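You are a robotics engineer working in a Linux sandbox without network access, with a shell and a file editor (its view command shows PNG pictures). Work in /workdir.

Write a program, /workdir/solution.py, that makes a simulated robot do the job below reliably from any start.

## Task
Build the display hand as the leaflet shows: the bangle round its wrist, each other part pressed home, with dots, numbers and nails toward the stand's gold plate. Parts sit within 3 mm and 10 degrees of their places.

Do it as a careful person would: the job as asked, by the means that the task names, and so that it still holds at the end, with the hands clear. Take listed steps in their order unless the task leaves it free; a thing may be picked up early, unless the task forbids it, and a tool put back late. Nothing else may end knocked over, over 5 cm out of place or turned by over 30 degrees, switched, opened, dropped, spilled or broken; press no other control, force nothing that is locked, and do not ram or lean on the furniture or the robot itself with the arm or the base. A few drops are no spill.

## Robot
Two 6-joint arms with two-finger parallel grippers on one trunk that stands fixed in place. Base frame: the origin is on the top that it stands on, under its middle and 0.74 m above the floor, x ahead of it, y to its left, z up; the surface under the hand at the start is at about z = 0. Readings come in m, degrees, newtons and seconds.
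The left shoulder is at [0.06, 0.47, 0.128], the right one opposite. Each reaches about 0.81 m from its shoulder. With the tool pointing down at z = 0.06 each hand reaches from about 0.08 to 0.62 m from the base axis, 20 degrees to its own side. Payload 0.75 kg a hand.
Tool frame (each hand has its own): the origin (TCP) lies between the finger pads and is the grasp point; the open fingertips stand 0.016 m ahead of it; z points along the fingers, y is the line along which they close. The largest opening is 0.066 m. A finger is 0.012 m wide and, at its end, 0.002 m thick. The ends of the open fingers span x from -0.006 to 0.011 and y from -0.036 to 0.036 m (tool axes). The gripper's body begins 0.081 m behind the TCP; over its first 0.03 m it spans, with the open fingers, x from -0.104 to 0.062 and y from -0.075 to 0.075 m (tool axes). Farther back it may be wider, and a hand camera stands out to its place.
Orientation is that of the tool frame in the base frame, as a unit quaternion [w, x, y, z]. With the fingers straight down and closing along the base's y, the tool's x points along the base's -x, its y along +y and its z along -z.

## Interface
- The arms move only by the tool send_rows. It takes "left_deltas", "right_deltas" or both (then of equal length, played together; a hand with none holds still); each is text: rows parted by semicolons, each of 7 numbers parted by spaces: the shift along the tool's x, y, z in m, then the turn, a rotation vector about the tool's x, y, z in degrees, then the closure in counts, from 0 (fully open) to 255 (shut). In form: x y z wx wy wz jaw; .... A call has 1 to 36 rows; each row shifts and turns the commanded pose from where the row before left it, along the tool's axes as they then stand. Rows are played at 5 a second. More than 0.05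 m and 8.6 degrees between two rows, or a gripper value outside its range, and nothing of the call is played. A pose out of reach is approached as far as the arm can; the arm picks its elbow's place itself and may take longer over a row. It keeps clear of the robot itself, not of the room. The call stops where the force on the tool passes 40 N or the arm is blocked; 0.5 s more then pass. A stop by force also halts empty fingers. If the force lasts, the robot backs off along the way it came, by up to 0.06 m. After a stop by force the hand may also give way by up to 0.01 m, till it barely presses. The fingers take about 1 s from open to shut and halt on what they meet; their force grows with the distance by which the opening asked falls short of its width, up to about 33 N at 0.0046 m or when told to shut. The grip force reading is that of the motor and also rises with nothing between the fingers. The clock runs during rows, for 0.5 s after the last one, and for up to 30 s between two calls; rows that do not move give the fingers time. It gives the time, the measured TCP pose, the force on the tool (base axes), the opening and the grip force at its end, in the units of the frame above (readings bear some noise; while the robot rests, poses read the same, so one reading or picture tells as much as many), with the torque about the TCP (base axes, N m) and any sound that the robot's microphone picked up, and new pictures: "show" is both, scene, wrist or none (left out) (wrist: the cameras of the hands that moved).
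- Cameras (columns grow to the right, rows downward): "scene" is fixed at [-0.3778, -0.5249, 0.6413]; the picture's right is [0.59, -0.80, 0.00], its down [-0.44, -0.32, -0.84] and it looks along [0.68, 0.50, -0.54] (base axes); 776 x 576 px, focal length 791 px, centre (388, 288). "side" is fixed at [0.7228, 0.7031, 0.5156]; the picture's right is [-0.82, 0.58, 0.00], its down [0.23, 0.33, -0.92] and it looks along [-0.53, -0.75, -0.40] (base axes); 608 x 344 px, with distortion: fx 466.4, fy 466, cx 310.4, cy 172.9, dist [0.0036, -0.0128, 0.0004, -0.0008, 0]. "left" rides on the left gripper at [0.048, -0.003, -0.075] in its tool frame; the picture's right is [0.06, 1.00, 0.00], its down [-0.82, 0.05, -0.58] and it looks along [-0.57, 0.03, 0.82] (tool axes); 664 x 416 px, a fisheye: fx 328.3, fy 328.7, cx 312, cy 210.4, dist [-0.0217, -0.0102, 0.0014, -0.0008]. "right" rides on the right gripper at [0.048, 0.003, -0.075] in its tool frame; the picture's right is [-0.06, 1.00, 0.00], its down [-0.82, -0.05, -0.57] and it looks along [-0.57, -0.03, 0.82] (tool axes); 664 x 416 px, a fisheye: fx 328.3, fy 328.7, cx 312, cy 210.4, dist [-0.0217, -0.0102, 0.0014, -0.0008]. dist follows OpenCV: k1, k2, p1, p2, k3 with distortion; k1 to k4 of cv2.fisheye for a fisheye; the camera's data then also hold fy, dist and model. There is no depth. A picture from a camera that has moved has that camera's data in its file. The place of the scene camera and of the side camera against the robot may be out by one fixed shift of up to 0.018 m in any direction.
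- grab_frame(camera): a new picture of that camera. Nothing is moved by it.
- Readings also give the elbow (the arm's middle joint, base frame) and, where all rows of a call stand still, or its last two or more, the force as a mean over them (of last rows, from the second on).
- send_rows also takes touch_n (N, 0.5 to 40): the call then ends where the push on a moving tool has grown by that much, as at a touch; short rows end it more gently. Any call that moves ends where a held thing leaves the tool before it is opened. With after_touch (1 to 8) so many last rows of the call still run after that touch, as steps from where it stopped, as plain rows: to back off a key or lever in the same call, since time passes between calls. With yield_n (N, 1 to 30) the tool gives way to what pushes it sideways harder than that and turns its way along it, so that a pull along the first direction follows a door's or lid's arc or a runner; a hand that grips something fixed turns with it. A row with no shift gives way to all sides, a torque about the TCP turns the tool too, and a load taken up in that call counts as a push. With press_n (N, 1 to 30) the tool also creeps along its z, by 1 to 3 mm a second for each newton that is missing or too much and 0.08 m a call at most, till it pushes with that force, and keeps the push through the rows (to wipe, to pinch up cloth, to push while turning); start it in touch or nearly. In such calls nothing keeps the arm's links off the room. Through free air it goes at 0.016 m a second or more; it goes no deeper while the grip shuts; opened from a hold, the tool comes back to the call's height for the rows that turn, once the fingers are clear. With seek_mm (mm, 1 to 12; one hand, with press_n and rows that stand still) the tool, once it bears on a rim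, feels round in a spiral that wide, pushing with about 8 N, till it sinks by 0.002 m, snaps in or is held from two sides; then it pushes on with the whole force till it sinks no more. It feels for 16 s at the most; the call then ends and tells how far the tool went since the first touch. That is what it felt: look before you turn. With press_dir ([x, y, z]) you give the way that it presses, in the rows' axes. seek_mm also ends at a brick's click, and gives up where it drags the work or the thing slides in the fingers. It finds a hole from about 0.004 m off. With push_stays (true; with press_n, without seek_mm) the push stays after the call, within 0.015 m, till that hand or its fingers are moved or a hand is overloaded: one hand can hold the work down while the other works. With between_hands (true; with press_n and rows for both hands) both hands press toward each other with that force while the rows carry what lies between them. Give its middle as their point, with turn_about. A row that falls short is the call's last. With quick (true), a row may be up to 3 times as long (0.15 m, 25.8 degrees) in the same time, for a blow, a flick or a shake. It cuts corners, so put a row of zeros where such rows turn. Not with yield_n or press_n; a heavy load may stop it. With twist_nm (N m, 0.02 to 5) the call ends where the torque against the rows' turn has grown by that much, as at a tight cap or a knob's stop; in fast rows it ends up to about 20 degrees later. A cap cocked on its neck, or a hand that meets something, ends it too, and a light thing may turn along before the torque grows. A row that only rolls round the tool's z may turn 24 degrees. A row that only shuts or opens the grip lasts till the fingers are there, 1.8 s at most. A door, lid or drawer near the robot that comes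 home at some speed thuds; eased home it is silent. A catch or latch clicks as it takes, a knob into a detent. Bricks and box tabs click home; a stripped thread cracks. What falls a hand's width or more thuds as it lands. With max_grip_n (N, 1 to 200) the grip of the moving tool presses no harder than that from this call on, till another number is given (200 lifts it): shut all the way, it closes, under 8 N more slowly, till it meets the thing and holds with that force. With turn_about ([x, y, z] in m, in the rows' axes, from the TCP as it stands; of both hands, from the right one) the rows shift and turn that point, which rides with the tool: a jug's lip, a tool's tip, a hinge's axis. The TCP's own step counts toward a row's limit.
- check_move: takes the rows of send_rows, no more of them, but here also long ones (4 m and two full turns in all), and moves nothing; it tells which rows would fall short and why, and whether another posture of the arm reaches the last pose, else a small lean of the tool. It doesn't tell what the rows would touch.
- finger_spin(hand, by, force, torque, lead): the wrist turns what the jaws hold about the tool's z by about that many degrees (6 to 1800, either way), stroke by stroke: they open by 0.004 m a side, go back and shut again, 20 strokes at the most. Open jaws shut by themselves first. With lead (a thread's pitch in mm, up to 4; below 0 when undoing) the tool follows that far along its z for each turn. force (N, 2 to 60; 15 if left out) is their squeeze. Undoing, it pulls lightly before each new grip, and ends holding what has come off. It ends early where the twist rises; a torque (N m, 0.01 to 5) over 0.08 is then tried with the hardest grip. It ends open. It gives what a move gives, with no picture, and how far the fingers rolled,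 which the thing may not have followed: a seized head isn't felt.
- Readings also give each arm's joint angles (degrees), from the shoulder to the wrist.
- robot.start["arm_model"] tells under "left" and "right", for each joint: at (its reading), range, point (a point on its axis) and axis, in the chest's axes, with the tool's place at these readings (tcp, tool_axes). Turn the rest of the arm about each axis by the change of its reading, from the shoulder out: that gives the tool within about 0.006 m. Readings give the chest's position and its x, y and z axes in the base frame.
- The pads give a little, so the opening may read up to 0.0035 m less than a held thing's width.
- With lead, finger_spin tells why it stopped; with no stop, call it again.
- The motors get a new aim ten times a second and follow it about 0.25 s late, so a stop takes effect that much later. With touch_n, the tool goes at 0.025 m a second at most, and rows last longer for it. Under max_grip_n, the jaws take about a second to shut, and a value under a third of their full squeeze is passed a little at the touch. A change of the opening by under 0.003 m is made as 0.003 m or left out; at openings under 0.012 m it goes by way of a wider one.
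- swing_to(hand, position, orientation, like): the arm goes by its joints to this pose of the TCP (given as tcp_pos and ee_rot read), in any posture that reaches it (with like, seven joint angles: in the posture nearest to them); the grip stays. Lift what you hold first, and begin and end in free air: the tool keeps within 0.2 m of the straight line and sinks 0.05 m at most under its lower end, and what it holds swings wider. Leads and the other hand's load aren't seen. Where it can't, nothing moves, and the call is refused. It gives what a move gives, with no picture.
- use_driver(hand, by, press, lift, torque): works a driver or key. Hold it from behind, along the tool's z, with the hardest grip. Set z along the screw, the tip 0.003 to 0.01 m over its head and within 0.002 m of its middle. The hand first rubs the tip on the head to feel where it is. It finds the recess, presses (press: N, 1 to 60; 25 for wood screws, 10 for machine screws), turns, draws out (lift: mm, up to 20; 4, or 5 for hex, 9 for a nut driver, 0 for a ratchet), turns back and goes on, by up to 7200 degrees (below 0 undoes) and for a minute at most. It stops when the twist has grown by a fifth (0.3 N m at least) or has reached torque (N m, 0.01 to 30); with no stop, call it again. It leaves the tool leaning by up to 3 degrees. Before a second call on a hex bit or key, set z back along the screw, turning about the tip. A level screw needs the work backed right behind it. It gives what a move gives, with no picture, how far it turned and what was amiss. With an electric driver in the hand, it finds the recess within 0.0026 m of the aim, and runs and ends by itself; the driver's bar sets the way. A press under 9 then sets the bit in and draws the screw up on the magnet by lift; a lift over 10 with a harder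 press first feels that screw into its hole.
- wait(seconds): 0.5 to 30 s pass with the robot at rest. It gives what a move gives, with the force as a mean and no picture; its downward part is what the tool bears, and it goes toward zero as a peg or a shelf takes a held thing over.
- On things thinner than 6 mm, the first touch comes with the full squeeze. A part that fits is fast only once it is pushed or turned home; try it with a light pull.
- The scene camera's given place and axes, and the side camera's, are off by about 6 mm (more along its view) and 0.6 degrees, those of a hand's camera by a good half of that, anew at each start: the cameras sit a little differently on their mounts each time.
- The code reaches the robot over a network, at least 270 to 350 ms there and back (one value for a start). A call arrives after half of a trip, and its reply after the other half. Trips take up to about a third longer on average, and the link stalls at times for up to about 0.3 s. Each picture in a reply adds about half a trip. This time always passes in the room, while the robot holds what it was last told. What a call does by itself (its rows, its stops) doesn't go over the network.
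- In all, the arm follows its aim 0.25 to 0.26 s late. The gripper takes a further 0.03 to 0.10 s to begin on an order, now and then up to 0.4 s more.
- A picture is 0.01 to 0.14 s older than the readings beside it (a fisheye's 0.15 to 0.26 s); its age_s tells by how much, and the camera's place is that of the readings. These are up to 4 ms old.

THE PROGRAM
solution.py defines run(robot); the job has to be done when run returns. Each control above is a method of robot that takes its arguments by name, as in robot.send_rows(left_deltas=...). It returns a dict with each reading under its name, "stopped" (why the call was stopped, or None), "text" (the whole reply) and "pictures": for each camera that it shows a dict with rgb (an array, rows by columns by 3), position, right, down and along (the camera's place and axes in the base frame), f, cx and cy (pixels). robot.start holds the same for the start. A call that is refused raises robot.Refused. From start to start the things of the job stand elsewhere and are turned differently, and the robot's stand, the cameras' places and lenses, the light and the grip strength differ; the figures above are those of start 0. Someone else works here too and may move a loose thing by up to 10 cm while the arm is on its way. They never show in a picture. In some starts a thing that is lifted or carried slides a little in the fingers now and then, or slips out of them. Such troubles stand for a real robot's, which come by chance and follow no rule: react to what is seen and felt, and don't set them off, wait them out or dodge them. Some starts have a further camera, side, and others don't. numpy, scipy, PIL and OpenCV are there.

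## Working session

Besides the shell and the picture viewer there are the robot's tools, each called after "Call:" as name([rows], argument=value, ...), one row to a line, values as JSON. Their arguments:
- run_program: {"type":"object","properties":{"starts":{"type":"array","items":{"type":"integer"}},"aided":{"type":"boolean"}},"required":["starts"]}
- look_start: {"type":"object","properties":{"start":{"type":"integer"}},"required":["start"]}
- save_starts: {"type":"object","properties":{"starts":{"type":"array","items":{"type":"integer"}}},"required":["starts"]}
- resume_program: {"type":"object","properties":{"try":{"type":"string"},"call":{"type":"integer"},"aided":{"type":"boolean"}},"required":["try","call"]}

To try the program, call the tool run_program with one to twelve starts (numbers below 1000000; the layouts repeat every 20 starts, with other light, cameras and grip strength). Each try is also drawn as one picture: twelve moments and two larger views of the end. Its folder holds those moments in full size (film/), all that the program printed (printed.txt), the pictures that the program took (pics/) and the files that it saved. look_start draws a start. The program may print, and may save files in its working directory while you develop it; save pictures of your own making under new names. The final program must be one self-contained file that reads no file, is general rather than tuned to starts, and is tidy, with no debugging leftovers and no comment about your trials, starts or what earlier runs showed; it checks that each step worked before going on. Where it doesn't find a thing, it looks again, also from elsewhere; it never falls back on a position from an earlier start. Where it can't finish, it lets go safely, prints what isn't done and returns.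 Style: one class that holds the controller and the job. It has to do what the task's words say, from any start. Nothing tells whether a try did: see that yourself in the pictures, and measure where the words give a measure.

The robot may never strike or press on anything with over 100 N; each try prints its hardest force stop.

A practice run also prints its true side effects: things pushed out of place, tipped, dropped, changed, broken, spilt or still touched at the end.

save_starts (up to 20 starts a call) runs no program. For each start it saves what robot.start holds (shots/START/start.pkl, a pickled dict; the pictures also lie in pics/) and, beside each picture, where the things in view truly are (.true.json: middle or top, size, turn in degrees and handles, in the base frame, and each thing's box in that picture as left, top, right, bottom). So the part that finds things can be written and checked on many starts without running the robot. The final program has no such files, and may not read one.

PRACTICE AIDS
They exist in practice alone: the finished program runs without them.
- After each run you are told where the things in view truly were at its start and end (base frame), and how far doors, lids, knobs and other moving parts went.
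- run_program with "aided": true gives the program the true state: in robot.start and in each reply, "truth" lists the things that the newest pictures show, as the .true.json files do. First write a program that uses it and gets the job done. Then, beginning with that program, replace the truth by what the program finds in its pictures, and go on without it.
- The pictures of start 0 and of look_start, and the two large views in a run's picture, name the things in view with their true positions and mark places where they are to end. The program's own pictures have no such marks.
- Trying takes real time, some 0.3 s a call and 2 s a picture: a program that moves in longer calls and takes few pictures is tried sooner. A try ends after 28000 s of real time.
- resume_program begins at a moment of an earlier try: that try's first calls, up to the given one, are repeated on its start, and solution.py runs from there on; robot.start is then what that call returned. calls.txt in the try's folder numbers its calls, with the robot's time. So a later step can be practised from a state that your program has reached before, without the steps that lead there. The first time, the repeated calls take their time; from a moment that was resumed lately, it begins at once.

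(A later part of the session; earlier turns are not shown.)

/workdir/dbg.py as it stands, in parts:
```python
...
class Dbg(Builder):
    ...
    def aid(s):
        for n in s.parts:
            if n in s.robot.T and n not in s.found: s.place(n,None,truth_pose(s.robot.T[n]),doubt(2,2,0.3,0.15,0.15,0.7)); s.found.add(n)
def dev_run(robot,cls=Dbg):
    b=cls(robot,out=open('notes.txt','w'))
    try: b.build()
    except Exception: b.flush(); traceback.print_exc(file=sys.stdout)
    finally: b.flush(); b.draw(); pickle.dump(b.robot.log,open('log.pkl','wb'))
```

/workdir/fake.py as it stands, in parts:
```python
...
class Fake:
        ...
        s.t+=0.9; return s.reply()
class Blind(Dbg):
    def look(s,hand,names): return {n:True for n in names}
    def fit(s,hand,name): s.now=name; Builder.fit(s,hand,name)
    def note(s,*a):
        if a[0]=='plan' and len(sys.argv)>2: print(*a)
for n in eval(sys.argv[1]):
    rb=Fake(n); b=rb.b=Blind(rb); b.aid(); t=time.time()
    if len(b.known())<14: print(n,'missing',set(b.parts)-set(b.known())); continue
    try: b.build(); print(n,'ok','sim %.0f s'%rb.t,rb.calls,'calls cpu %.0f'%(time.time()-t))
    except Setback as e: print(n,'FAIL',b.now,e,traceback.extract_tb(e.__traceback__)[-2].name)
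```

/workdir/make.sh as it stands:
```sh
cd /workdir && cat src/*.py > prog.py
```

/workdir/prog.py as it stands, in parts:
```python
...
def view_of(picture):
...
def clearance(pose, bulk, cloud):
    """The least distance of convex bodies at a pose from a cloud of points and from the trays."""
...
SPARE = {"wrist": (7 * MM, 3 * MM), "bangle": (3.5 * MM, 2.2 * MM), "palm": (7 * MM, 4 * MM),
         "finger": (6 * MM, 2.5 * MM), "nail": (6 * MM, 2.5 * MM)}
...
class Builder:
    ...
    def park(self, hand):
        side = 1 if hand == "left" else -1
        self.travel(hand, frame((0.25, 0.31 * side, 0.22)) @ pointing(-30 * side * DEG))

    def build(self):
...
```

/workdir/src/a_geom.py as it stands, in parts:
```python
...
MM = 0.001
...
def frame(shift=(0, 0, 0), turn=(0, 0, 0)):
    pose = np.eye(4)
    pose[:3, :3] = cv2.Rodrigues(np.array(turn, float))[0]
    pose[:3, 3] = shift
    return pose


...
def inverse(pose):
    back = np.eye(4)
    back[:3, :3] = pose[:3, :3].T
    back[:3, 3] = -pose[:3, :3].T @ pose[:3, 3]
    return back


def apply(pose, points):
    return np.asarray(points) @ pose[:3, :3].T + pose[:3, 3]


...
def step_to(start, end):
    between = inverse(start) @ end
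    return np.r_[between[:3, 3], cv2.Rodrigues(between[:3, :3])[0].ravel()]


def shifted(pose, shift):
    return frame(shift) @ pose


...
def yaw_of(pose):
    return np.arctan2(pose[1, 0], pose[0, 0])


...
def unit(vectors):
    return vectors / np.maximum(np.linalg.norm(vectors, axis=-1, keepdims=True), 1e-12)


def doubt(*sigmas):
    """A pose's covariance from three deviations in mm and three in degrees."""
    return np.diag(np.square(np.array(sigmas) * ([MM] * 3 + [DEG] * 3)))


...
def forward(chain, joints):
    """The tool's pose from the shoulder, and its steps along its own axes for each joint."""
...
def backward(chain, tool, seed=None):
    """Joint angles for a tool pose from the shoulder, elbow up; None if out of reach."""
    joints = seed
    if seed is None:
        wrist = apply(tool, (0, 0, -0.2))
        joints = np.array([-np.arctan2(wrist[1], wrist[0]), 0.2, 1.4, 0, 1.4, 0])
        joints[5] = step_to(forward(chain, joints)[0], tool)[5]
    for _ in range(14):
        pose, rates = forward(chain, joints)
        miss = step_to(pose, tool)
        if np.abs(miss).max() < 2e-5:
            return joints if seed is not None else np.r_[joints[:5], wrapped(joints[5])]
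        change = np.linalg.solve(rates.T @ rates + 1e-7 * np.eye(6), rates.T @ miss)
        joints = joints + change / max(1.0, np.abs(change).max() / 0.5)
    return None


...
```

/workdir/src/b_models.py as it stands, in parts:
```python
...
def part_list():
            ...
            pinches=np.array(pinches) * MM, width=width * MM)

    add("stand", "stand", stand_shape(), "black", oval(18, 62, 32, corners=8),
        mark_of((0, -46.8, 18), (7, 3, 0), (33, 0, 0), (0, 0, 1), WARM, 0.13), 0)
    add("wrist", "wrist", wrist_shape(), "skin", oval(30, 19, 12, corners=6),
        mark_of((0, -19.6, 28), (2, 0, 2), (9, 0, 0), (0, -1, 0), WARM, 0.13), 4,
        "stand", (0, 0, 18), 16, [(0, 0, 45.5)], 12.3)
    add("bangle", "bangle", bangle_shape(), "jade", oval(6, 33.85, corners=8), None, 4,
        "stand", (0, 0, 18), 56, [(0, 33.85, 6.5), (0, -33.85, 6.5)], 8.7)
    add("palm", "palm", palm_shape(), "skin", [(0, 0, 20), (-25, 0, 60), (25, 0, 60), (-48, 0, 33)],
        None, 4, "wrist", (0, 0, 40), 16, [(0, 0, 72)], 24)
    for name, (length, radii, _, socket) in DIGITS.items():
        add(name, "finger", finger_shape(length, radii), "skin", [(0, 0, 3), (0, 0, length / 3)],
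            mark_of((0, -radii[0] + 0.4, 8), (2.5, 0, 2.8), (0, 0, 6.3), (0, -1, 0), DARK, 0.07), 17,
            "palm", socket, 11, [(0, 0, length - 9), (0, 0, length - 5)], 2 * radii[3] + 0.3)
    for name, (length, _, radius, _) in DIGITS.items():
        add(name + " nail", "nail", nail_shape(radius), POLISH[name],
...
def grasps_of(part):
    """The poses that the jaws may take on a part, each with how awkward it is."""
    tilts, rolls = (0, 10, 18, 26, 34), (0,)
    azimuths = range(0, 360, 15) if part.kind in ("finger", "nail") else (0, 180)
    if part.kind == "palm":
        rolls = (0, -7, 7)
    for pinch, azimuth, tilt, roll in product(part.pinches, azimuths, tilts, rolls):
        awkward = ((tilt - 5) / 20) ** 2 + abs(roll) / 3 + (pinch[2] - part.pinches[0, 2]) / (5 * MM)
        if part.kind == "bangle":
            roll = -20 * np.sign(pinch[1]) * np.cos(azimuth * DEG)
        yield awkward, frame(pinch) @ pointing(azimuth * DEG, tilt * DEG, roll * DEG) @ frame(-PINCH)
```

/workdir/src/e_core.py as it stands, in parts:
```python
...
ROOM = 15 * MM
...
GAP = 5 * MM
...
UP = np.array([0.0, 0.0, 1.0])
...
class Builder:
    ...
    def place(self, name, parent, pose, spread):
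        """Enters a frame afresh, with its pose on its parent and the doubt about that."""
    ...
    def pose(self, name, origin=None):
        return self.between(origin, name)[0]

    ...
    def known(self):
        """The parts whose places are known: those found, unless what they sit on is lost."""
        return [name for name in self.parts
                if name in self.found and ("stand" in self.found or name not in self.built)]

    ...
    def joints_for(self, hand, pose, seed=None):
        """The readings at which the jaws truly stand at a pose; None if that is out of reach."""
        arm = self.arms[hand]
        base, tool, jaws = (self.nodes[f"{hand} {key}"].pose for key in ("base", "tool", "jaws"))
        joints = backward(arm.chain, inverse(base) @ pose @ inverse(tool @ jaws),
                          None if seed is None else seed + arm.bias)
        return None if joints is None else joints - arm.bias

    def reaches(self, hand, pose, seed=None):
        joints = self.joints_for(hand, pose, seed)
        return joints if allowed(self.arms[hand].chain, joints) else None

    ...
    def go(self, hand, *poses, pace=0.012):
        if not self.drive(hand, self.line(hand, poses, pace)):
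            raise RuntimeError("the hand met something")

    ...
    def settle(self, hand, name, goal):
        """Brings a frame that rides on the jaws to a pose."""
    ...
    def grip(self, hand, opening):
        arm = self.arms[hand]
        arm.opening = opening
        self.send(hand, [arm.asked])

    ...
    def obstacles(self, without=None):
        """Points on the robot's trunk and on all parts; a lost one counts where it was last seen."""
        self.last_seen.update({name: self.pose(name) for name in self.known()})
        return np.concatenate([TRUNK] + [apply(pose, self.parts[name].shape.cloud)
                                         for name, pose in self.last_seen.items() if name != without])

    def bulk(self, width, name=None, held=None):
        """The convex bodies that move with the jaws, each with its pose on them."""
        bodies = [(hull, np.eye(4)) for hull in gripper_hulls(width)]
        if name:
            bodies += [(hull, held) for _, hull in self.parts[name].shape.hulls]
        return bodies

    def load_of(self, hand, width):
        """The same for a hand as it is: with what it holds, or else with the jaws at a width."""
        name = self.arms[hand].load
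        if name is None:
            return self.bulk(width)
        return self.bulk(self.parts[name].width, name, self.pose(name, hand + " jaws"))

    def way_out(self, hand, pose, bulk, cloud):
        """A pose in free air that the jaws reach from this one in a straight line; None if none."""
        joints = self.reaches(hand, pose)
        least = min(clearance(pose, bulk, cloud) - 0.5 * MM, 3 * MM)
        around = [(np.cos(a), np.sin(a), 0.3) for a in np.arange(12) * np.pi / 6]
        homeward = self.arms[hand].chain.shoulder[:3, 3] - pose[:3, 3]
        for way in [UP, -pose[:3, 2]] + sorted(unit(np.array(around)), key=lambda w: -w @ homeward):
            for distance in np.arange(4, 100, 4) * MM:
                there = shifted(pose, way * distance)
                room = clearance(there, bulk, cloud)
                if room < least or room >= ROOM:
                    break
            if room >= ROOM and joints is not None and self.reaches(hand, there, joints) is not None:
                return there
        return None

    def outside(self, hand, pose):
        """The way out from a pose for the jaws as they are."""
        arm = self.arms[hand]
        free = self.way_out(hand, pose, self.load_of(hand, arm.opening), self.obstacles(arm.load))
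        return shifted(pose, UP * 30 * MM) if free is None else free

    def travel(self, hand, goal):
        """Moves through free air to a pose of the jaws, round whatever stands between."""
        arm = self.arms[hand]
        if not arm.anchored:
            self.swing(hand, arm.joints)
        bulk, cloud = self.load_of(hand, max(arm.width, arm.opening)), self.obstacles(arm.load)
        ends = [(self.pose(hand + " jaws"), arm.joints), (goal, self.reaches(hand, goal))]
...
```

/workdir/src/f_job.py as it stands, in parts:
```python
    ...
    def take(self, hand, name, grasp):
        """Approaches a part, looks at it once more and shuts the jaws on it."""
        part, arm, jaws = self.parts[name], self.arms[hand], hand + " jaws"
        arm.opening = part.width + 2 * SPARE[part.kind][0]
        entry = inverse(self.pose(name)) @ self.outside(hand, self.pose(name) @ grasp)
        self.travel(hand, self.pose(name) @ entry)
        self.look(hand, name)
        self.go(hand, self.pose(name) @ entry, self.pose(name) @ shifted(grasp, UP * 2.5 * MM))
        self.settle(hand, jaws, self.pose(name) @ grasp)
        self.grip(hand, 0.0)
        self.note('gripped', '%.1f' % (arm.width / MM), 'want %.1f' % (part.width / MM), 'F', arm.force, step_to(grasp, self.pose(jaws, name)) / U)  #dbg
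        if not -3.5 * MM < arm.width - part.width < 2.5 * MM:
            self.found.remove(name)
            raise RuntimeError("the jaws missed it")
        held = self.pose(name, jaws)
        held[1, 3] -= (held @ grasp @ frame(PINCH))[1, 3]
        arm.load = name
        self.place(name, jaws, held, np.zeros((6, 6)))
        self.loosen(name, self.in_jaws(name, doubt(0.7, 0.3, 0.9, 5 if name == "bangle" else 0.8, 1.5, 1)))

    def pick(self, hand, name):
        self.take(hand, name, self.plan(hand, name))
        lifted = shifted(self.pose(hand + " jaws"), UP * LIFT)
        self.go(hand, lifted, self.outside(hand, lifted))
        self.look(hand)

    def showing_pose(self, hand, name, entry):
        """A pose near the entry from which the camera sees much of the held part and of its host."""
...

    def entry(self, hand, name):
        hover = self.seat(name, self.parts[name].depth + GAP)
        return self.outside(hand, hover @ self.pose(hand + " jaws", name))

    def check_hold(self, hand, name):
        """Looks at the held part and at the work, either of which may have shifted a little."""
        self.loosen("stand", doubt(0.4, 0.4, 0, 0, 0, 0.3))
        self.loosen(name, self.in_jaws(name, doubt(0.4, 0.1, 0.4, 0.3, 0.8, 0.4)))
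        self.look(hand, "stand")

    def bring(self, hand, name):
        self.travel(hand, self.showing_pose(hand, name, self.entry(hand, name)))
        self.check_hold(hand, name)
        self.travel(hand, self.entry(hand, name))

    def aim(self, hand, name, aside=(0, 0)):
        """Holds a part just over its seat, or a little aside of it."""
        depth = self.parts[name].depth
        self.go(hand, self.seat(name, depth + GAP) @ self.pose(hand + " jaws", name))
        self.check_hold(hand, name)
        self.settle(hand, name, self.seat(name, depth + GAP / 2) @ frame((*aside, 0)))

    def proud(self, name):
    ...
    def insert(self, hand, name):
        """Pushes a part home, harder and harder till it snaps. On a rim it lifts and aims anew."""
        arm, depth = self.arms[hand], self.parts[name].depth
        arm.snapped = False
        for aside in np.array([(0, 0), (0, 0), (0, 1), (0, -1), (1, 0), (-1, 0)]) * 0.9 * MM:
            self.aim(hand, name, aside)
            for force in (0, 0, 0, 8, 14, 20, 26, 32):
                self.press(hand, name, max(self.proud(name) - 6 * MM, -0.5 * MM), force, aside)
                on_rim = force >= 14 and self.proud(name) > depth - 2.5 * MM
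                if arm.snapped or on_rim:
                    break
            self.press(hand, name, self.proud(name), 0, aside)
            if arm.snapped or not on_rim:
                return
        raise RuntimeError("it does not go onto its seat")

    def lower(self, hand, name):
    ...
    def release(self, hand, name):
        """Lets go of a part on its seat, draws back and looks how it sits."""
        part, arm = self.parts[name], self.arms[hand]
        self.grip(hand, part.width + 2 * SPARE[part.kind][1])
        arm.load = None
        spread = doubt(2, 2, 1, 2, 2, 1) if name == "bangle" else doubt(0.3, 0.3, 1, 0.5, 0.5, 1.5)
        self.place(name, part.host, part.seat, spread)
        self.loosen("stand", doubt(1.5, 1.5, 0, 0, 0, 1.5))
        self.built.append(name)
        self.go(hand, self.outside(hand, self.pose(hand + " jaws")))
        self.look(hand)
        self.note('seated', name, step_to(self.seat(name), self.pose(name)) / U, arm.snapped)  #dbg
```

```bash
cd /workdir && python - <<'EOF'
s=open('fake.py').read()
a=s.index('class Blind')
s=s[:a]+'''class Blind(Dbg):
    def look(s,hand,*needed):
        v=s.arms[hand].view=view_of(s.robot.start['pictures'][hand]); return v
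    def fit(s,hand,name,m): s.now=name; return Builder.fit(s,hand,name,m)
    def press(s,hand,name,above,force,aside=(0,0)):
        Builder.press(s,hand,name,above,0,aside); s.arms[hand].snapped=above<0
    def note(s,*a):
        if a[0]=='plan' and len(sys.argv)>2: print(*a)
        if a[0]=='TROUBLE': print(*a,traceback.extract_tb(a[2].__traceback__)[-2].name)
if __name__=='__main__':
  for n in eval(sys.argv[1]):
    rb=Fake(n); b=rb.b=Blind(rb); b.aid(); t=time.time()
    if len(b.known())<14: print(n,'missing',set(b.parts)-set(b.known())); continue
    b.build(); print(n,len(b.built),'sim %.0f s'%rb.t,rb.calls,'calls cpu %.0f'%(time.time()-t),flush=True)
'''
open('fake.py','w').write(s)
EOF
export OMP_NUM_THREADS=1 OPENBLAS_NUM_THREADS=1; (timeout 570 python fake.py 'range(0,10)' > v/a.txt 2>&1 &) ; timeout 570 python fake.py 'range(10,20)'; sleep 5; cat v/a.txt
```

```text
bangle: no grasp reaches both the part and its seat
TROUBLE bangle no grasp reaches both the part and its seat pick
bangle: no grasp reaches both the part and its seat
TROUBLE bangle no grasp reaches both the part and its seat pick
bangle: no grasp reaches both the part and its seat
TROUBLE bangle no grasp reaches both the part and its seat pick
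bangle: no grasp reaches both the part and its seat
TROUBLE bangle no grasp reaches both the part and its seat pick
bangle: no grasp reaches both the part and its seat
TROUBLE bangle no grasp reaches both the part and its seat pick
Not fitted: bangle, palm, thumb, little, index, ring, middle, thumb nail, little nail, index nail, ring nail, middle nail
10 1 sim 48 s 24 calls cpu 1
bangle: no grasp reaches both the part and its seat
TROUBLE bangle no grasp reaches both the part and its seat pick
bangle: no grasp reaches both the part and its seat
TROUBLE bangle no grasp reaches both the part and its seat pick
bangle: no grasp reaches both the part and its seat
TROUBLE bangle no grasp reaches both the part and its seat pick
bangle: no grasp reaches both the part and its seat
TROUBLE bangle no grasp reaches both the part and its seat pick
bangle: no grasp reaches both the part and its seat
TROUBLE bangle no grasp reaches both the part and its seat pick
Not fitted: bangle, palm, thumb, little, index, ring, middle, thumb nail, little nail, index nail, ring nail, middle nail
11 1 sim 53 s 25 calls cpu 1
bangle: no grasp reaches both the part and its seat
TROUBLE bangle no grasp reaches both the part and its seat pick
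bangle: no grasp reaches both the part and its seat
TROUBLE bangle no grasp reaches both the part and its seat pick
bangle: no grasp reaches both the part and its seat
TROUBLE bangle no grasp reaches both the part and its seat pick
bangle: no grasp reaches both the part and its seat
TROUBLE bangle no grasp reaches both the part and its seat pick
bangle: no grasp reaches both the part and its seat
TROUBLE bangle no grasp reaches both the part and its seat pick
Not fitted: bangle, palm, thumb, little, index, ring, middle, thumb nail, little nail, index nail, ring nail, middle nail
12 1 sim 45 s 24 calls cpu 1
bangle: no grasp reaches both the part and its seat
TROUBLE bangle no grasp reaches both the part and its seat pick
bangle: no grasp reaches both the part and its seat
TROUBLE bangle no grasp reaches both the part and its seat pick
bangle: no grasp reaches both the part and its seat
TROUBLE bangle no grasp reaches both the part and its seat pick
bangle: no grasp reaches both the part and its seat
TROUBLE bangle no grasp reaches both the part and its seat pick
bangle: no grasp reaches both the part and its seat
TROUBLE bangle no grasp reaches both the part and its seat pick
Not fitted: bangle, palm, thumb, little, index, ring, middle, thumb nail, little nail, index nail, ring nail, middle nail
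13 1 sim 57 s 25 calls cpu 1
bangle: no grasp reaches both the part and its seat
TROUBLE bangle no grasp reaches both the part and its seat pick
bangle: no grasp reaches both the part and its seat
TROUBLE bangle no grasp reaches both the part and its seat pick
bangle: no grasp reaches both the part and its seat
TROUBLE bangle no grasp reaches both the part and its seat pick
bangle: no grasp reaches both the part and its seat
TROUBLE bangle no grasp reaches both the part and its seat pick
bangle: no grasp reaches both the part and its seat
TROUBLE bangle no grasp reaches both the part and its seat pick
Not fitted: bangle, palm, thumb, little, index, ring, middle, thumb nail, little nail, index nail, ring nail, middle nail
14 1 sim 48 s 24 calls cpu 1
bangle: no grasp reaches both the part and its seat
TROUBLE bangle no grasp reaches both the part and its seat pick
bangle: no grasp reaches both the part and its seat
TROUBLE bangle no grasp reaches both the part and its seat pick
bangle: no grasp reaches both the part and its seat
TROUBLE bangle no grasp reaches both the part and its seat pick
bangle: no grasp reaches both the part and its seat
TROUBLE bangle no grasp reaches both the part and its seat pick
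bangle: no grasp reaches both the part and its seat
TROUBLE bangle no grasp reaches both the part and its seat pick
Not fitted: bangle, palm, thumb, little, index, ring, middle, thumb nail, little nail, index nail, ring nail, middle nail
15 1 sim 48 s 23 calls cpu 1
bangle: no grasp reaches both the part and its seat
TROUBLE bangle no grasp reaches both the part and its seat pick
bangle: no grasp reaches both the part and its seat
TROUBLE bangle no grasp reaches both the part and its seat pick
bangle: no grasp reaches both the part and its seat
TROUBLE bangle no grasp reaches both the part and its seat pick
bangle: no grasp reaches both the part and its seat
TROUBLE bangle no grasp reaches both the part and its seat pick
bangle: no grasp reaches both the part and its seat
TROUBLE bangle no grasp reaches both the part and its seat pick
Not fitted: bangle, palm, thumb, little, index, ring, middle, thumb nail, little nail, index nail, ring nail, middle nail
16 1 sim 49 s 24 calls cpu 1
bangle: no grasp reaches both the part and its seat
TROUBLE bangle no grasp reaches both the part and its seat pick
bangle: no grasp reaches both the part and its seat
TROUBLE bangle no grasp reaches both the part and its seat pick
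bangle: no grasp reaches both the part and its seat
TROUBLE bangle no grasp reaches both the part and its seat pick
bangle: no grasp reaches both the part and its seat
TROUBLE bangle no grasp reaches both the part and its seat pick
bangle: no grasp reaches both the part and its seat
TROUBLE bangle no grasp reaches both the part and its seat pick
Not fitted: bangle, palm, thumb, little, index, ring, middle, thumb nail, little nail, index nail, ring nail, middle nail
17 1 sim 48 s 24 calls cpu 1
bangle: no grasp reaches both the part and its seat
TROUBLE bangle no grasp reaches both the part and its seat pick
bangle: no grasp reaches both the part and its seat
TROUBLE bangle no grasp reaches both the part and its seat pick
bangle: no grasp reaches both the part and its seat
TROUBLE bangle no grasp reaches both the part and its seat pick
bangle: no grasp reaches both the part and its seat
TROUBLE bangle no grasp reaches both the part and its seat pick
bangle: no grasp reaches both the part and its seat
TROUBLE bangle no grasp reaches both the part and its seat pick
Not fitted: bangle, palm, thumb, little, index, ring, middle, thumb nail, little nail, index nail, ring nail, middle nail
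18 1 sim 48 s 24 calls cpu 1
bangle: no grasp reaches both the part and its seat
TROUBLE bangle no grasp reaches both the part and its seat pick
bangle: no grasp reaches both the part and its seat
TROUBLE bangle no grasp reaches both the part and its seat pick
bangle: no grasp reaches both the part and its seat
TROUBLE bangle no grasp reaches both the part and its seat pick
bangle: no grasp reaches both the part and its seat
TROUBLE bangle no grasp reaches both the part and its seat pick
bangle: no grasp reaches both the part and its seat
TROUBLE bangle no grasp reaches both the part and its seat pick
Not fitted: bangle, palm, thumb, little, index, ring, middle, thumb nail, little nail, index nail, ring nail, middle nail
19 1 sim 48 s 24 calls cpu 1
bangle: no grasp reaches both the part and its seat
TROUBLE bangle no grasp reaches both the part and its seat pick
bangle: no grasp reaches both the part and its seat
TROUBLE bangle no grasp reaches both the part and its seat pick
bangle: no grasp reaches both the part and its seat
TROUBLE bangle no grasp reaches both the part and its seat pick
bangle: no grasp reaches both the part and its seat
TROUBLE bangle no grasp reaches both the part and its seat pick
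bangle: no grasp reaches both the part and its seat
TROUBLE bangle no grasp reaches both the part and its seat pick
Not fitted: bangle, palm, thumb, little, index, ring, middle, thumb nail, little nail, index nail, ring nail, middle nail
0 1 sim 50 s 24 calls cpu 1
bangle: no grasp reaches both the part and its seat
TROUBLE bangle no grasp reaches both the part and its seat pick
bangle: no grasp reaches both the part and its seat
TROUBLE bangle no grasp reaches both the part and its seat pick
bangle: no grasp reaches both the part and its seat
TROUBLE bangle no grasp reaches both the part and its seat pick
bangle: no grasp reaches both the part and its seat
TROUBLE bangle no grasp reaches both the part and its seat pick
bangle: no grasp reaches both the part and its seat
TROUBLE bangle no grasp reaches both the part and its seat pick
Not fitted: bangle, palm, thumb, little, index, ring, middle, thumb nail, little nail, index nail, ring nail, middle nail
1 1 sim 48 s 24 calls cpu 1
bangle: no grasp reaches both the part and its seat
TROUBLE bangle no grasp reaches both the part and its seat pick
bangle: no grasp reaches both the part and its seat
TROUBLE bangle no grasp reaches both the part and its seat pick
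bangle: no grasp reaches both the part and its seat
TROUBLE bangle no grasp reaches both the part and its seat pick
bangle: no grasp reaches both the part and its seat
TROUBLE bangle no grasp reaches both the part and its seat pick
bangle: no grasp reaches both the part and its seat
TROUBLE bangle no grasp reaches both the part and its seat pick
Not fitted: bangle, palm, thumb, little, index, ring, middle, thumb nail, little nail, index nail, ring nail, middle nail
2 1 sim 48 s 24 calls cpu 1
bangle: no grasp reaches both the part and its seat
TROUBLE bangle no grasp reaches both the part and its seat pick
bangle: no grasp reaches both the part and its seat
TROUBLE bangle no grasp reaches both the part and its seat pick
bangle: no grasp reaches both the part and its seat
TROUBLE bangle no grasp reaches both the part and its seat pick
bangle: no grasp reaches both the part and its seat
TROUBLE bangle no grasp reaches both the part and its seat pick
bangle: no grasp reaches both the part and its seat
TROUBLE bangle no grasp reaches both the part and its seat pick
Not fitted: bangle, palm, thumb, little, index, ring, middle, thumb nail, little nail, index nail, ring nail, middle nail
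3 1 sim 47 s 24 calls cpu 1
bangle: no grasp reaches both the part and its seat
TROUBLE bangle no grasp reaches both the part and its seat pick
bangle: no grasp reaches both the part and its seat
TROUBLE bangle no grasp reaches both the part and its seat pick
bangle: no grasp reaches both the part and its seat
TROUBLE bangle no grasp reaches both the part and its seat pick
bangle: no grasp reaches both the part and its seat
TROUBLE bangle no grasp reaches both the part and its seat pick
bangle: no grasp reaches both the part and its seat
TROUBLE bangle no grasp reaches both the part and its seat pick
Not fitted: bangle, palm, thumb, little, index, ring, middle, thumb nail, little nail, index nail, ring nail, middle nail
4 1 sim 52 s 25 calls cpu 1
bangle: no grasp reaches both the part and its seat
TROUBLE bangle no grasp reaches both the part and its seat pick
bangle: no grasp reaches both the part and its seat
TROUBLE bangle no grasp reaches both the part and its seat pick
bangle: no grasp reaches both the part and its seat
TROUBLE bangle no grasp reaches both the part and its seat pick
bangle: no grasp reaches both the part and its seat
TROUBLE bangle no grasp reaches both the part and its seat pick
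bangle: no grasp reaches both the part and its seat
TROUBLE bangle no grasp reaches both the part and its seat pick
Not fitted: bangle, palm, thumb, little, index, ring, middle, thumb nail, little nail, index nail, ring nail, middle nail
5 1 sim 54 s 25 calls cpu 1
bangle: no grasp reaches both the part and its seat
TROUBLE bangle no grasp reaches both the part and its seat pick
bangle: no grasp reaches both the part and its seat
TROUBLE bangle no grasp reaches both the part and its seat pick
bangle: no grasp reaches both the part and its seat
TROUBLE bangle no grasp reaches both the part and its seat pick
bangle: no grasp reaches both the part and its seat
TROUBLE bangle no grasp reaches both the part and its seat pick
bangle: no grasp reaches both the part and its seat
TROUBLE bangle no grasp reaches both the part and its seat pick
Not fitted: bangle, palm, thumb, little, index, ring, middle, thumb nail, little nail, index nail, ring nail, middle nail
6 1 sim 46 s 24 calls cpu 1
bangle: no grasp reaches both the part and its seat
TROUBLE bangle no grasp reaches both the part and its seat pick
bangle: no grasp reaches both the part and its seat
TROUBLE bangle no grasp reaches both the part and its seat pick
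bangle: no grasp reaches both the part and its seat
TROUBLE bangle no grasp reaches both the part and its seat pick
bangle: no grasp reaches both the part and its seat
TROUBLE bangle no grasp reaches both the part and its seat pick
bangle: no grasp reaches both the part and its seat
TROUBLE bangle no grasp reaches both the part and its seat pick
Not fitted: bangle, palm, thumb, little, index, ring, middle, thumb nail, little nail, index nail, ring nail, middle nail
7 1 sim 54 s 25 calls cpu 1
bangle: no grasp reaches both the part and its seat
TROUBLE bangle no grasp reaches both the part and its seat pick
bangle: no grasp reaches both the part and its seat
TROUBLE bangle no grasp reaches both the part and its seat pick
bangle: no grasp reaches both the part and its seat
TROUBLE bangle no grasp reaches both the part and its seat pick
bangle: no grasp reaches both the part and its seat
TROUBLE bangle no grasp reaches both the part and its seat pick
bangle: no grasp reaches both the part and its seat
TROUBLE bangle no grasp reaches both the part and its seat pick
Not fitted: bangle, palm, thumb, little, index, ring, middle, thumb nail, little nail, index nail, ring nail, middle nail
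8 1 sim 47 s 24 calls cpu 1
bangle: no grasp reaches both the part and its seat
TROUBLE bangle no grasp reaches both the part and its seat pick
bangle: no grasp reaches both the part and its seat
TROUBLE bangle no grasp reaches both the part and its seat pick
bangle: no grasp reaches both the part and its seat
TROUBLE bangle no grasp reaches both the part and its seat pick
bangle: no grasp reaches both the part and its seat
TROUBLE bangle no grasp reaches both the part and its seat pick
bangle: no grasp reaches both the part and its seat
TROUBLE bangle no grasp reaches both the part and its seat pick
Not fitted: bangle, palm, thumb, little, index, ring, middle, thumb nail, little nail, index nail, ring nail, middle nail
9 1 sim 49 s 24 calls cpu 1
```

```bash
cd /workdir && sed -i 's/    b.build(); print(n,len(b.built)/    b.build(); print(n,len(b.built)/; s/^if __name__/prog.print=lambda *a:None\nif __name__/' fake.py && cat > t13.py <<'EOF'
from fake import *
rb=Fake(3); b=rb.b=Blind(rb); b.aid(); b.park('right'); b.fit('left','wrist',[])
name='bangle'; hand='left'; part=b.parts[name]
wide, loose = (b.bulk(part.width + 2 * spare) for spare in SPARE[part.kind])
seat, hover = b.seat(name), b.seat(name, part.depth + GAP)
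now, rest = b.obstacles(), b.obstacles(name)
after = np.r_[rest, apply(seat, part.shape.cloud)]
for aw,g in grasps_of(part):
    if b.reaches(hand,hover@g) is None: continue
    here=b.pose(name); held=b.bulk(part.width,name,inverse(g))
    legs = ((here @ g, wide, now), (shifted(here, UP * LIFT) @ g, held, rest),(hover @ g, held, rest), (seat @ g, loose, after))
    print('%.1f'%aw, np.array([clearance(seat@g,loose,rest),clearance(hover@g,loose,rest),clearance(here@g,wide,rest)])/MM,[b.way_out(hand,*l) is not None for l in legs])
EOF
python t13.py | tail -22
```

```text
0.1 [ 3.4 19.8 -6.6] [True, True, True, True]
0.1 [ 3.4 18.9 -0.7] [True, True, True, True]
0.4 [ 3.5 18.1 -0.8] [True, True, True, True]
1.1 [ 3.6 17.1 -1.3] [True, True, True, True]
2.1 [ 3.2 17.1 -1.6] [True, True, True, True]
0.1 [ 3.4 19.8 -6.6] [True, True, True, True]
0.1 [  3.4  18.9 -15.5] [True, True, True, True]
0.4 [  3.5  18.1 -23.2] [True, True, True, True]
1.1 [  3.6  17.1 -26.5] [True, True, True, True]
2.1 [  3.2  17.1 -36.1] [True, True, True, True]
```

```bash
cd /workdir && grep -n "33.85, " prog007.py | head; sed -i 's/\[(0, 33.85, 6.5), (0, -33.85, 6.5)\]/[(0, 33.85, 7.8), (0, -33.85, 7.8)]/' src/b_models.py && sh make.sh && export OMP_NUM_THREADS=1 OPENBLAS_NUM_THREADS=1; (timeout 570 python fake.py 'range(0,10)' 2>&1 | uniq > v/a.txt &) ; timeout 570 python fake.py 'range(10,20)' 2>&1 | uniq | head -30; sleep 15; head -30 v/a.txt
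```

```text
328:        [(0, 33.85, 8.3), (0, -33.85, 8.3)], 8.7)
10 13 sim 483 s 203 calls cpu 13
11 13 sim 536 s 217 calls cpu 14
TROUBLE thumb nail no grasp reaches both the part and its seat pick
12 8 sim 277 s 135 calls cpu 9
TROUBLE ring a place is out of reach bring
13 6 sim 297 s 122 calls cpu 7
14 13 sim 476 s 211 calls cpu 14
15 13 sim 504 s 205 calls cpu 15
16 13 sim 472 s 204 calls cpu 14
TROUBLE thumb nail no grasp reaches both the part and its seat pick
17 8 sim 273 s 133 calls cpu 10
18 13 sim 481 s 204 calls cpu 15
TROUBLE thumb nail no grasp reaches both the part and its seat pick
19 8 sim 278 s 134 calls cpu 10
0 13 sim 467 s 200 calls cpu 13
1 13 sim 471 s 206 calls cpu 15
TROUBLE ring a place is out of reach bring
2 6 sim 252 s 115 calls cpu 7
3 13 sim 447 s 199 calls cpu 12
4 13 sim 568 s 224 calls cpu 14
5 13 sim 546 s 221 calls cpu 14
TROUBLE thumb nail no grasp reaches both the part and its seat pick
6 8 sim 269 s 134 calls cpu 14
7 13 sim 516 s 217 calls cpu 14
8 13 sim 444 s 205 calls cpu 14
9 13 sim 544 s 217 calls cpu 13
```

```bash
cd /workdir && cat > t13.py <<'EOF'
from fake import *
n,name=int(sys.argv[1]),sys.argv[2]
rb=Fake(n); b=rb.b=Blind(rb); b.aid(); b.note=lambda *a:None
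for k in list(b.parts)[1:]:
    if k==name: break
    b.place(k,b.parts[k].host,b.parts[k].seat,doubt(1,1,1,1,1,1)); b.built.append(k)
hand='right'; part=b.parts[name]
print('stand',b.pose('stand')[:2,3]/MM,yaw_of(b.pose('stand'))/DEG,'part',b.pose(name)[:2,3]/MM,yaw_of(b.pose(name))/DEG)
wide, loose = (b.bulk(part.width + 2 * spare) for spare in SPARE[part.kind])
seat, hover = b.seat(name), b.seat(name, part.depth + GAP)
now, rest = b.obstacles(), b.obstacles(name)
after = np.r_[rest, apply(seat, part.shape.cloud)]
for aw,g in grasps_of(part):
    q=b.reaches(hand,hover@g)
    if q is None: continue
    here=b.pose(name); held=b.bulk(part.width,name,inverse(g))
    legs = ((here @ g, wide, now), (shifted(here, UP * LIFT) @ g, held, rest),(hover @ g, held, rest), (seat @ g, loose, after))
    c=np.array([clearance(seat@g,loose,rest),clearance(hover@g,loose,rest),clearance(here@g,wide,rest)])/MM
    if min(c[:2])>0.5: print('%.1f'%aw,'az %.0f tilt %.0f'%(np.arctan2(-g[1,0],-g[0,0])/DEG,np.arccos(-g[2,2])/DEG), c,''.join('01'[b.way_out(hand,*l) is not None] for l in legs),(q/DEG).round().astype(int), b.reaches(hand,here@g) is not None)
EOF
python t13.py 6 'thumb nail' | head -24; python t13.py 17 'thumb nail' | head -16
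```

```text
stand [272.9 -24.9] -83.0 part [ 224.6 -223.9] -79.0
0.1 az -0 tilt 0 [5.6 8.8 5.6] 1110 [ 67  41  38   0 100 150] True
0.1 az 15 tilt 0 [1.8 3.1 5.6] 1110 [ 67  42  38   0 101 135] True
0.1 az 165 tilt 0 [3.1 4.2 5.6] 1110 [ 68  44  33   0 103 -14] True
0.1 az 180 tilt 0 [5.6 7.3 5.6] 1110 [ 68  44  33   0 103 -29] True
0.1 az 180 tilt 10 [3.3 5.6 4.8] 1110 [ 66  33  54   5  85 -31] True
0.1 az -165 tilt 0 [2.5 4.3 5.6] 1110 [ 68  44  34   0 102 -44] True
0.1 az -15 tilt 0 [2.  2.9 5.6] 1110 [ 68  41  38   0 100 166] True
stand [315.7 -38.6] -129.0 part [ 280.6 -260. ] -89.0
0.1 az 180 tilt 10 [3.3 5.6 4.8] 1110 [59 36 48 -1 86  8] True
```

```bash
cd /workdir && sed -i 's/least = min(clearance(pose, bulk, cloud) - 0.5 \* MM, 3 \* MM)/least = min(clearance(pose, bulk, cloud) - 1 * MM, 2.5 * MM)/' src/e_core.py && sh make.sh; python t13.py 2 'ring' | head -14; python t13.py 13 'ring' | head -16; python fake.py '[2,13]' v 2>&1 | grep -A1 ring | cut -c1-170 | uniq
```

```text
stand [151.1   2.9] -5.0 part [ 280. -201.] -87.0
0.1 az -0 tilt 0 [11.3 16.6 50. ] 1111 [77 26 56  0 98 82] True
0.1 az 15 tilt 0 [ 9.9 15.4 50. ] 1111 [77 26 56  0 98 67] True
0.1 az 30 tilt 0 [ 7.7 13.3 50. ] 1111 [78 27 55  0 98 53] True
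0.1 az 45 tilt 0 [ 4.6 12.4 50. ] 1111 [78 27 55  0 98 38] True
0.1 az 60 tilt 0 [ 3.2 12.4 50. ] 1111 [78 27 55  0 98 23] True
0.1 az 60 tilt 10 [ 3.7 13.4 50. ] 1111 [79 19 68 -4 84 25] True
0.1 az 75 tilt 0 [ 3.2 12.4 50. ] 1111 [78 27 55  0 98  8] True
0.1 az 75 tilt 10 [ 3.7 12.6 50. ] 1111 [78 18 69 -1 83  8] True
0.4 az 75 tilt 18 [ 4.1 12.4 49.7] 1111 [79 12 79 -3 71  9] True
1.1 az 75 tilt 26 [ 4.5 11.9 48.4] 1111 [80  7 88 -5 59 11] True
2.1 az 75 tilt 34 [ 4.9 11.1 34.7] 1111 [80  2 97 -8 47 14] True
0.1 az 90 tilt 0 [ 4.3 12.4 50. ] 1111 [78 27 55  0 98 -7] True
0.1 az 90 tilt 10 [ 4.2 11.8 50. ] 1111 [77 18 69  1 83 -8] True
stand [155.2   1.5] 60.99999999999999 part [ 275. -199.] -83.0
0.1 az -0 tilt 0 [11.3 16.6 50. ] 1111 [ 78  29  51   0 100  17] True
0.1 az -0 tilt 10 [10.9 15.3 50. ] 1111 [79 20 66 -3 84 18] True
0.1 az 15 tilt 0 [ 9.9 15.4 50. ] 1111 [ 78  29  51   0 100   2] True
0.1 az 15 tilt 10 [ 9.4 15.1 50. ] 1111 [78 20 67  0 84  2] True
0.4 az 15 tilt 18 [ 8.7 16.8 49.7] 1111 [79 14 77 -1 71  3] True
1.1 az 15 tilt 26 [ 9.5 18.2 49.2] 1111 [79  8 87 -1 59  3] True
2.1 az 15 tilt 34 [ 9.9 19.1 37.2] 1111 [79  4 95 -2 47  4] True
0.1 az 30 tilt 0 [ 7.7 13.3 50. ] 1111 [ 78  29  51   0 100 -13] True
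0.1 az 30 tilt 10 [ 7.4 14.7 50. ] 1111 [ 77  20  66   2  84 -14] True
0.4 az 30 tilt 18 [ 7.4 16.1 49.7] 1111 [ 76  14  77   5  72 -15] True
1.1 az 30 tilt 26 [ 8.2 17.1 49.2] 1111 [ 75   9  86   8  60 -18] True
2.1 az 30 tilt 34 [ 7.7 17.8 44.3] 1111 [ 74   4  94  12  49 -22] True
0.1 az 45 tilt 0 [ 4.6 12.4 50. ] 1111 [ 78  29  51   0 100 -28] True
0.1 az 45 tilt 10 [ 5.2 14.1 50. ] 1111 [ 76  21  65   5  85 -30] True
0.4 az 45 tilt 18 [ 5.5 15.1 49.7] 1111 [ 74  15  75  10  75 -33] True
plan ring cost 0.74 spin 0.0 at [ 1.4  1.4 54. ] z [ 0.  0. -1.] y [-0.7  0.7  0. ] q [77.6 26.7 55.2  0.  98.1 37.6]
TROUBLE ring a place is out of reach bring
2 6 sim 253 s 115 calls cpu 7
--
plan ring cost 0.67 spin 0.0 at [ 1.9  0.5 54. ] z [ 0.  0. -1.] y [-0.3  1.   0. ] q [78.2 29.2 51.1  0.  99.7  2.2]
TROUBLE ring a place is out of reach bring
13 6 sim 297 s 122 calls cpu 7Exception ignored on flushing sys.stdout:
BrokenPipeError: [Errno 32] Broken pipe
Exception ignored on flushing sys.stdout:
BrokenPipeError: [Errno 32] Broken pipe
```

```bash
cd /workdir && cat > t14.py <<'EOF'
from fake import *
class B(Blind):
    def travel(s,hand,goal):
        if s.reaches(hand,goal) is None:
            q=s.joints_for(hand,goal); print('goal',goal[:3,3]/MM,None if q is None else q/DEG, s.joints_for(hand,goal,s.arms[hand].joints), s.arms[hand].chain.limits.T/DEG, traceback.extract_stack()[-2].line); 
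            h=s.seat(s.now,s.parts[s.now].depth+GAP)@s.pose(hand+' jaws',s.now); print(h[:3,3]/MM, s.reaches(hand,h), clearance(h,s.load_of(hand,0),s.obstacles(s.now)), step_to(s.g,s.pose(hand+' jaws',s.now))/U); sys.exit()
        Blind.travel(s,hand,goal)
    def plan(s,hand,name): s.g=Blind.plan(s,hand,name); return s.g
rb=Fake(2); b=rb.b=B(rb); b.aid(); b.build()
EOF
python t14.py
```

```text
goal [163.1   3.4 264. ] None [1.4 0.5 0.7 0.  1.9 0.7] [[-175. -104.    2. -175. -105. -175.]
 [ 175.   70.  178.  175.  126.  175.]] self.travel(hand, self.entry(hand, name))
[163.1   3.4 212. ] [1.4 0.5 1.  0.  1.7 0.7] 0.0056999999933888944 [-0.1  0.   0.   0.  -0.  -0.1]
```

```bash
cd /workdir && python - <<'EOF'
p='src/a_geom.py'; s=open(p).read()
s=s.replace('''        joints = np.array([-np.arctan2(wrist[1], wrist[0]), 0.2, 1.4, 0, 1.4, 0])
        joints[5] = step_to(forward(chain, joints)[0], tool)[5]
''','''        joints = np.array([chain.axes[0, 2] * np.arctan2(wrist[1], wrist[0]), 0.2, 1.4, 0, 1.4, 0])
        pose, rates = forward(chain, joints)
        joints[5] = rates[5, 5] * step_to(pose, tool)[5]
''')
open(p,'w').write(s)
p='src/f_job.py'; s=open(p).read()
s=s.replace('''        self.grip(hand, part.width + 2 * SPARE[part.kind][1])
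''','''        pose, cloud = self.pose(hand + " jaws"), self.obstacles()
        self.grip(hand, max(part.width + 2 * (SPARE[part.kind][1] + np.array([0, 1, 2, 3.5]) * MM),
                            key=lambda width: clearance(pose, self.bulk(width), cloud)))
''')
open(p,'w').write(s)
EOF
sh make.sh && export OMP_NUM_THREADS=1 OPENBLAS_NUM_THREADS=1; python -c "
from fake import *
rb=Fake(3)
for h in rb.ch: print(rb.ch[h].axes[0],forward(rb.ch[h],rb.ch[h].rest)[1][5,5])"; (timeout 570 python fake.py 'range(0,10)' 2>&1 | uniq > v/a.txt &) ; timeout 570 python fake.py 'range(10,20)' 2>&1 | uniq | head -30; sleep 15; head -30 v/a.txt
```

```text
[ 0.  0. -1.] -0.9999996891887646
[0. 0. 1.] 0.9999996771348193
10 13 sim 490 s 203 calls cpu 12
11 13 sim 534 s 217 calls cpu 14
12 13 sim 439 s 206 calls cpu 12
13 13 sim 538 s 220 calls cpu 12
14 13 sim 458 s 208 calls cpu 12
15 13 sim 485 s 203 calls cpu 12
16 13 sim 477 s 208 calls cpu 13
17 13 sim 419 s 197 calls cpu 11
18 13 sim 473 s 201 calls cpu 12
TROUBLE thumb nail no grasp reaches both the part and its seat pick
19 8 sim 276 s 133 calls cpu 10
0 13 sim 467 s 201 calls cpu 12
1 13 sim 458 s 203 calls cpu 13
2 13 sim 466 s 207 calls cpu 12
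3 13 sim 451 s 197 calls cpu 12
4 13 sim 572 s 223 calls cpu 13
5 13 sim 547 s 220 calls cpu 12
6 13 sim 416 s 199 calls cpu 12
7 13 sim 517 s 215 calls cpu 11
8 13 sim 424 s 199 calls cpu 12
9 13 sim 546 s 218 calls cpu 13
```

```bash
cd /workdir && python t13.py 19 'thumb nail' | head -14;  python t13.py 17 'thumb nail' | head -14; cat solution.py
```

```text
stand [238.5  14.2] -145.0 part [ 221.6 -216. ] -89.0
0.1 az 180 tilt 10 [3.3 5.6 4.8] 1110 [68 40 42 -5 90 33] True
stand [315.7 -38.6] -129.0 part [ 280.6 -260. ] -89.0
0.1 az 180 tilt 10 [3.3 5.6 4.8] 1111 [59 36 48 -1 86  8] True
import sys; sys.path.insert(0,'/workdir')
from collect import *
def run(robot): dev_run(robot,C)
```

```bash
cd /workdir && python - <<'EOF'
p='src/e_core.py'; s=open(p).read()
a=s.index("    def way_out("); b=s.index("    def travel(")
s=s[:a]+'''    def way_out(self, hand, pose, bulk, cloud):
        """Poses that lead the jaws in straight lines from this one into free air; None if none do."""
        joints = self.reaches(hand, pose)
        least = min(clearance(pose, bulk, cloud) - 1 * MM, 2.5 * MM)
        homeward = self.arms[hand].chain.shoulder[:3, 3] - pose[:3, 3]
        around = sorted(unit(np.array([(np.cos(a), np.sin(a), 0.3) for a in np.arange(12) * np.pi / 6])),
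                        key=lambda way: -way @ homeward)
        for rise in range(0, 60, 4):
            start = shifted(pose, UP * rise * MM)
            if joints is None or clearance(start, bulk, cloud) < least:
                return None
            for way in [UP, -pose[:3, 2]] + around if rise % 12 == 0 else []:
                for distance in np.arange(4, 100, 4) * MM:
                    there = shifted(start, way * distance)
                    room = clearance(there, bulk, cloud)
                    if room < least or room >= ROOM:
                        break
                if room >= ROOM and all(self.reaches(hand, p, joints) is not None for p in (start, there)):
                    return [start, there] if rise else [there]
        return None

    def outside(self, hand, pose):
        """The way out from a pose for the jaws as they are."""
        arm = self.arms[hand]
        way = self.way_out(hand, pose, self.load_of(hand, arm.opening), self.obstacles(arm.load))
        return way or [shifted(pose, UP * 30 * MM)]

'''+s[b:]
open(p,'w').write(s)
p='src/f_job.py'; s=open(p).read()
s=s.replace('''        entry = inverse(self.pose(name)) @ self.outside(hand, self.pose(name) @ grasp)
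        self.travel(hand, self.pose(name) @ entry)
        self.look(hand, name)
        self.go(hand, self.pose(name) @ entry, self.pose(name) @ shifted(grasp, UP * 2.5 * MM))
''','''        way = inverse(self.pose(name)) @ self.outside(hand, self.pose(name) @ grasp)[::-1]
        self.travel(hand, self.pose(name) @ way[0])
        self.look(hand, name)
        self.go(hand, *self.pose(name) @ way, self.pose(name) @ shifted(grasp, UP * 2.5 * MM))
''')
s=s.replace("self.go(hand, lifted, self.outside(hand, lifted))","self.go(hand, lifted, *self.outside(hand, lifted))")
s=s.replace('''    def entry(self, hand, name):
        hover = self.seat(name, self.parts[name].depth + GAP)
        return self.outside(hand, hover @ self.pose(hand + " jaws", name))
''','''    def way_in(self, hand, name):
        """Poses that lead from free air to where the held part hovers over its seat."""
        hover = self.seat(name, self.parts[name].depth + GAP) @ self.pose(hand + " jaws", name)
        return self.outside(hand, hover)[::-1] + [hover]
''')
s=s.replace('''self.showing_pose(hand, name, self.entry(hand, name)))
        self.check_hold(hand, name)
        self.travel(hand, self.entry(hand, name))
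''','''self.showing_pose(hand, name, self.way_in(hand, name)[0]))
        self.check_hold(hand, name)
        entry, *rest = self.way_in(hand, name)
        self.travel(hand, entry)
        self.go(hand, *rest)
''')
s=s.replace('''        """Holds a part just over its seat, or a little aside of it."""
        depth = self.parts[name].depth
        self.go(hand, self.seat(name, depth + GAP) @ self.pose(hand + " jaws", name))
        self.check_hold(hand, name)
        self.settle(hand, name, self.seat(name, depth + GAP / 2) @ frame((*aside, 0)))
''','''        """Sinks a hovering part till it is just over its seat, or a little aside of it."""
        self.check_hold(hand, name)
        self.settle(hand, name, self.seat(name, self.parts[name].depth + GAP / 2) @ frame((*aside, 0)))
''')
s=s.replace('''            if arm.snapped or not on_rim:
                return
''','''            if arm.snapped or not on_rim:
                return
            self.go(hand, self.seat(name, depth + GAP + 2 * MM) @ self.pose(hand + " jaws", name))
''')
s=s.replace('self.go(hand, self.outside(hand, self.pose(hand + " jaws")))','self.go(hand, *self.outside(hand, self.pose(hand + " jaws")))')
open(p,'w').write(s)
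p='src/g_main.py'; s=open(p).read()
s=s.replace('self.go(hand, self.outside(hand, self.pose(hand + " jaws")))','self.go(hand, *self.outside(hand, self.pose(hand + " jaws")))')
open(p,'w').write(s)
p='src/b_models.py'; s=open(p).read()
s=s.replace("(0, 10, 18, 26, 34), (0,)","(0, 6, 12, 19, 26, 34), (0,)")
open(p,'w').write(s)
EOF
sh make.sh && export OMP_NUM_THREADS=1 OPENBLAS_NUM_THREADS=1;  (timeout 570 python fake.py 'range(0,10)' 2>&1 | uniq > v/a.txt &) ; timeout 570 python fake.py 'range(10,20)' 2>&1 | uniq | head -30 > v/b.txt; sleep 15; cat v/a.txt v/b.txt | cut -d' ' -f1-4 | tr '\n' ';'
cat > solution.py <<'EOF'
import sys; sys.path.insert(0,'/workdir')
from dbg import *
def run(robot): dev_run(robot)
EOF
```

```text
0 13 sim 477;1 13 sim 458;2 13 sim 466;3 13 sim 448;4 13 sim 578;5 13 sim 546;6 13 sim 421;7 13 sim 524;8 13 sim 424;9 13 sim 541;10 13 sim 489;11 13 sim 536;12 13 sim 450;13 13 sim 522;14 13 sim 452;15 13 sim 485;16 13 sim 472;17 13 sim 422;18 13 sim 473;19 13 sim 432;
```

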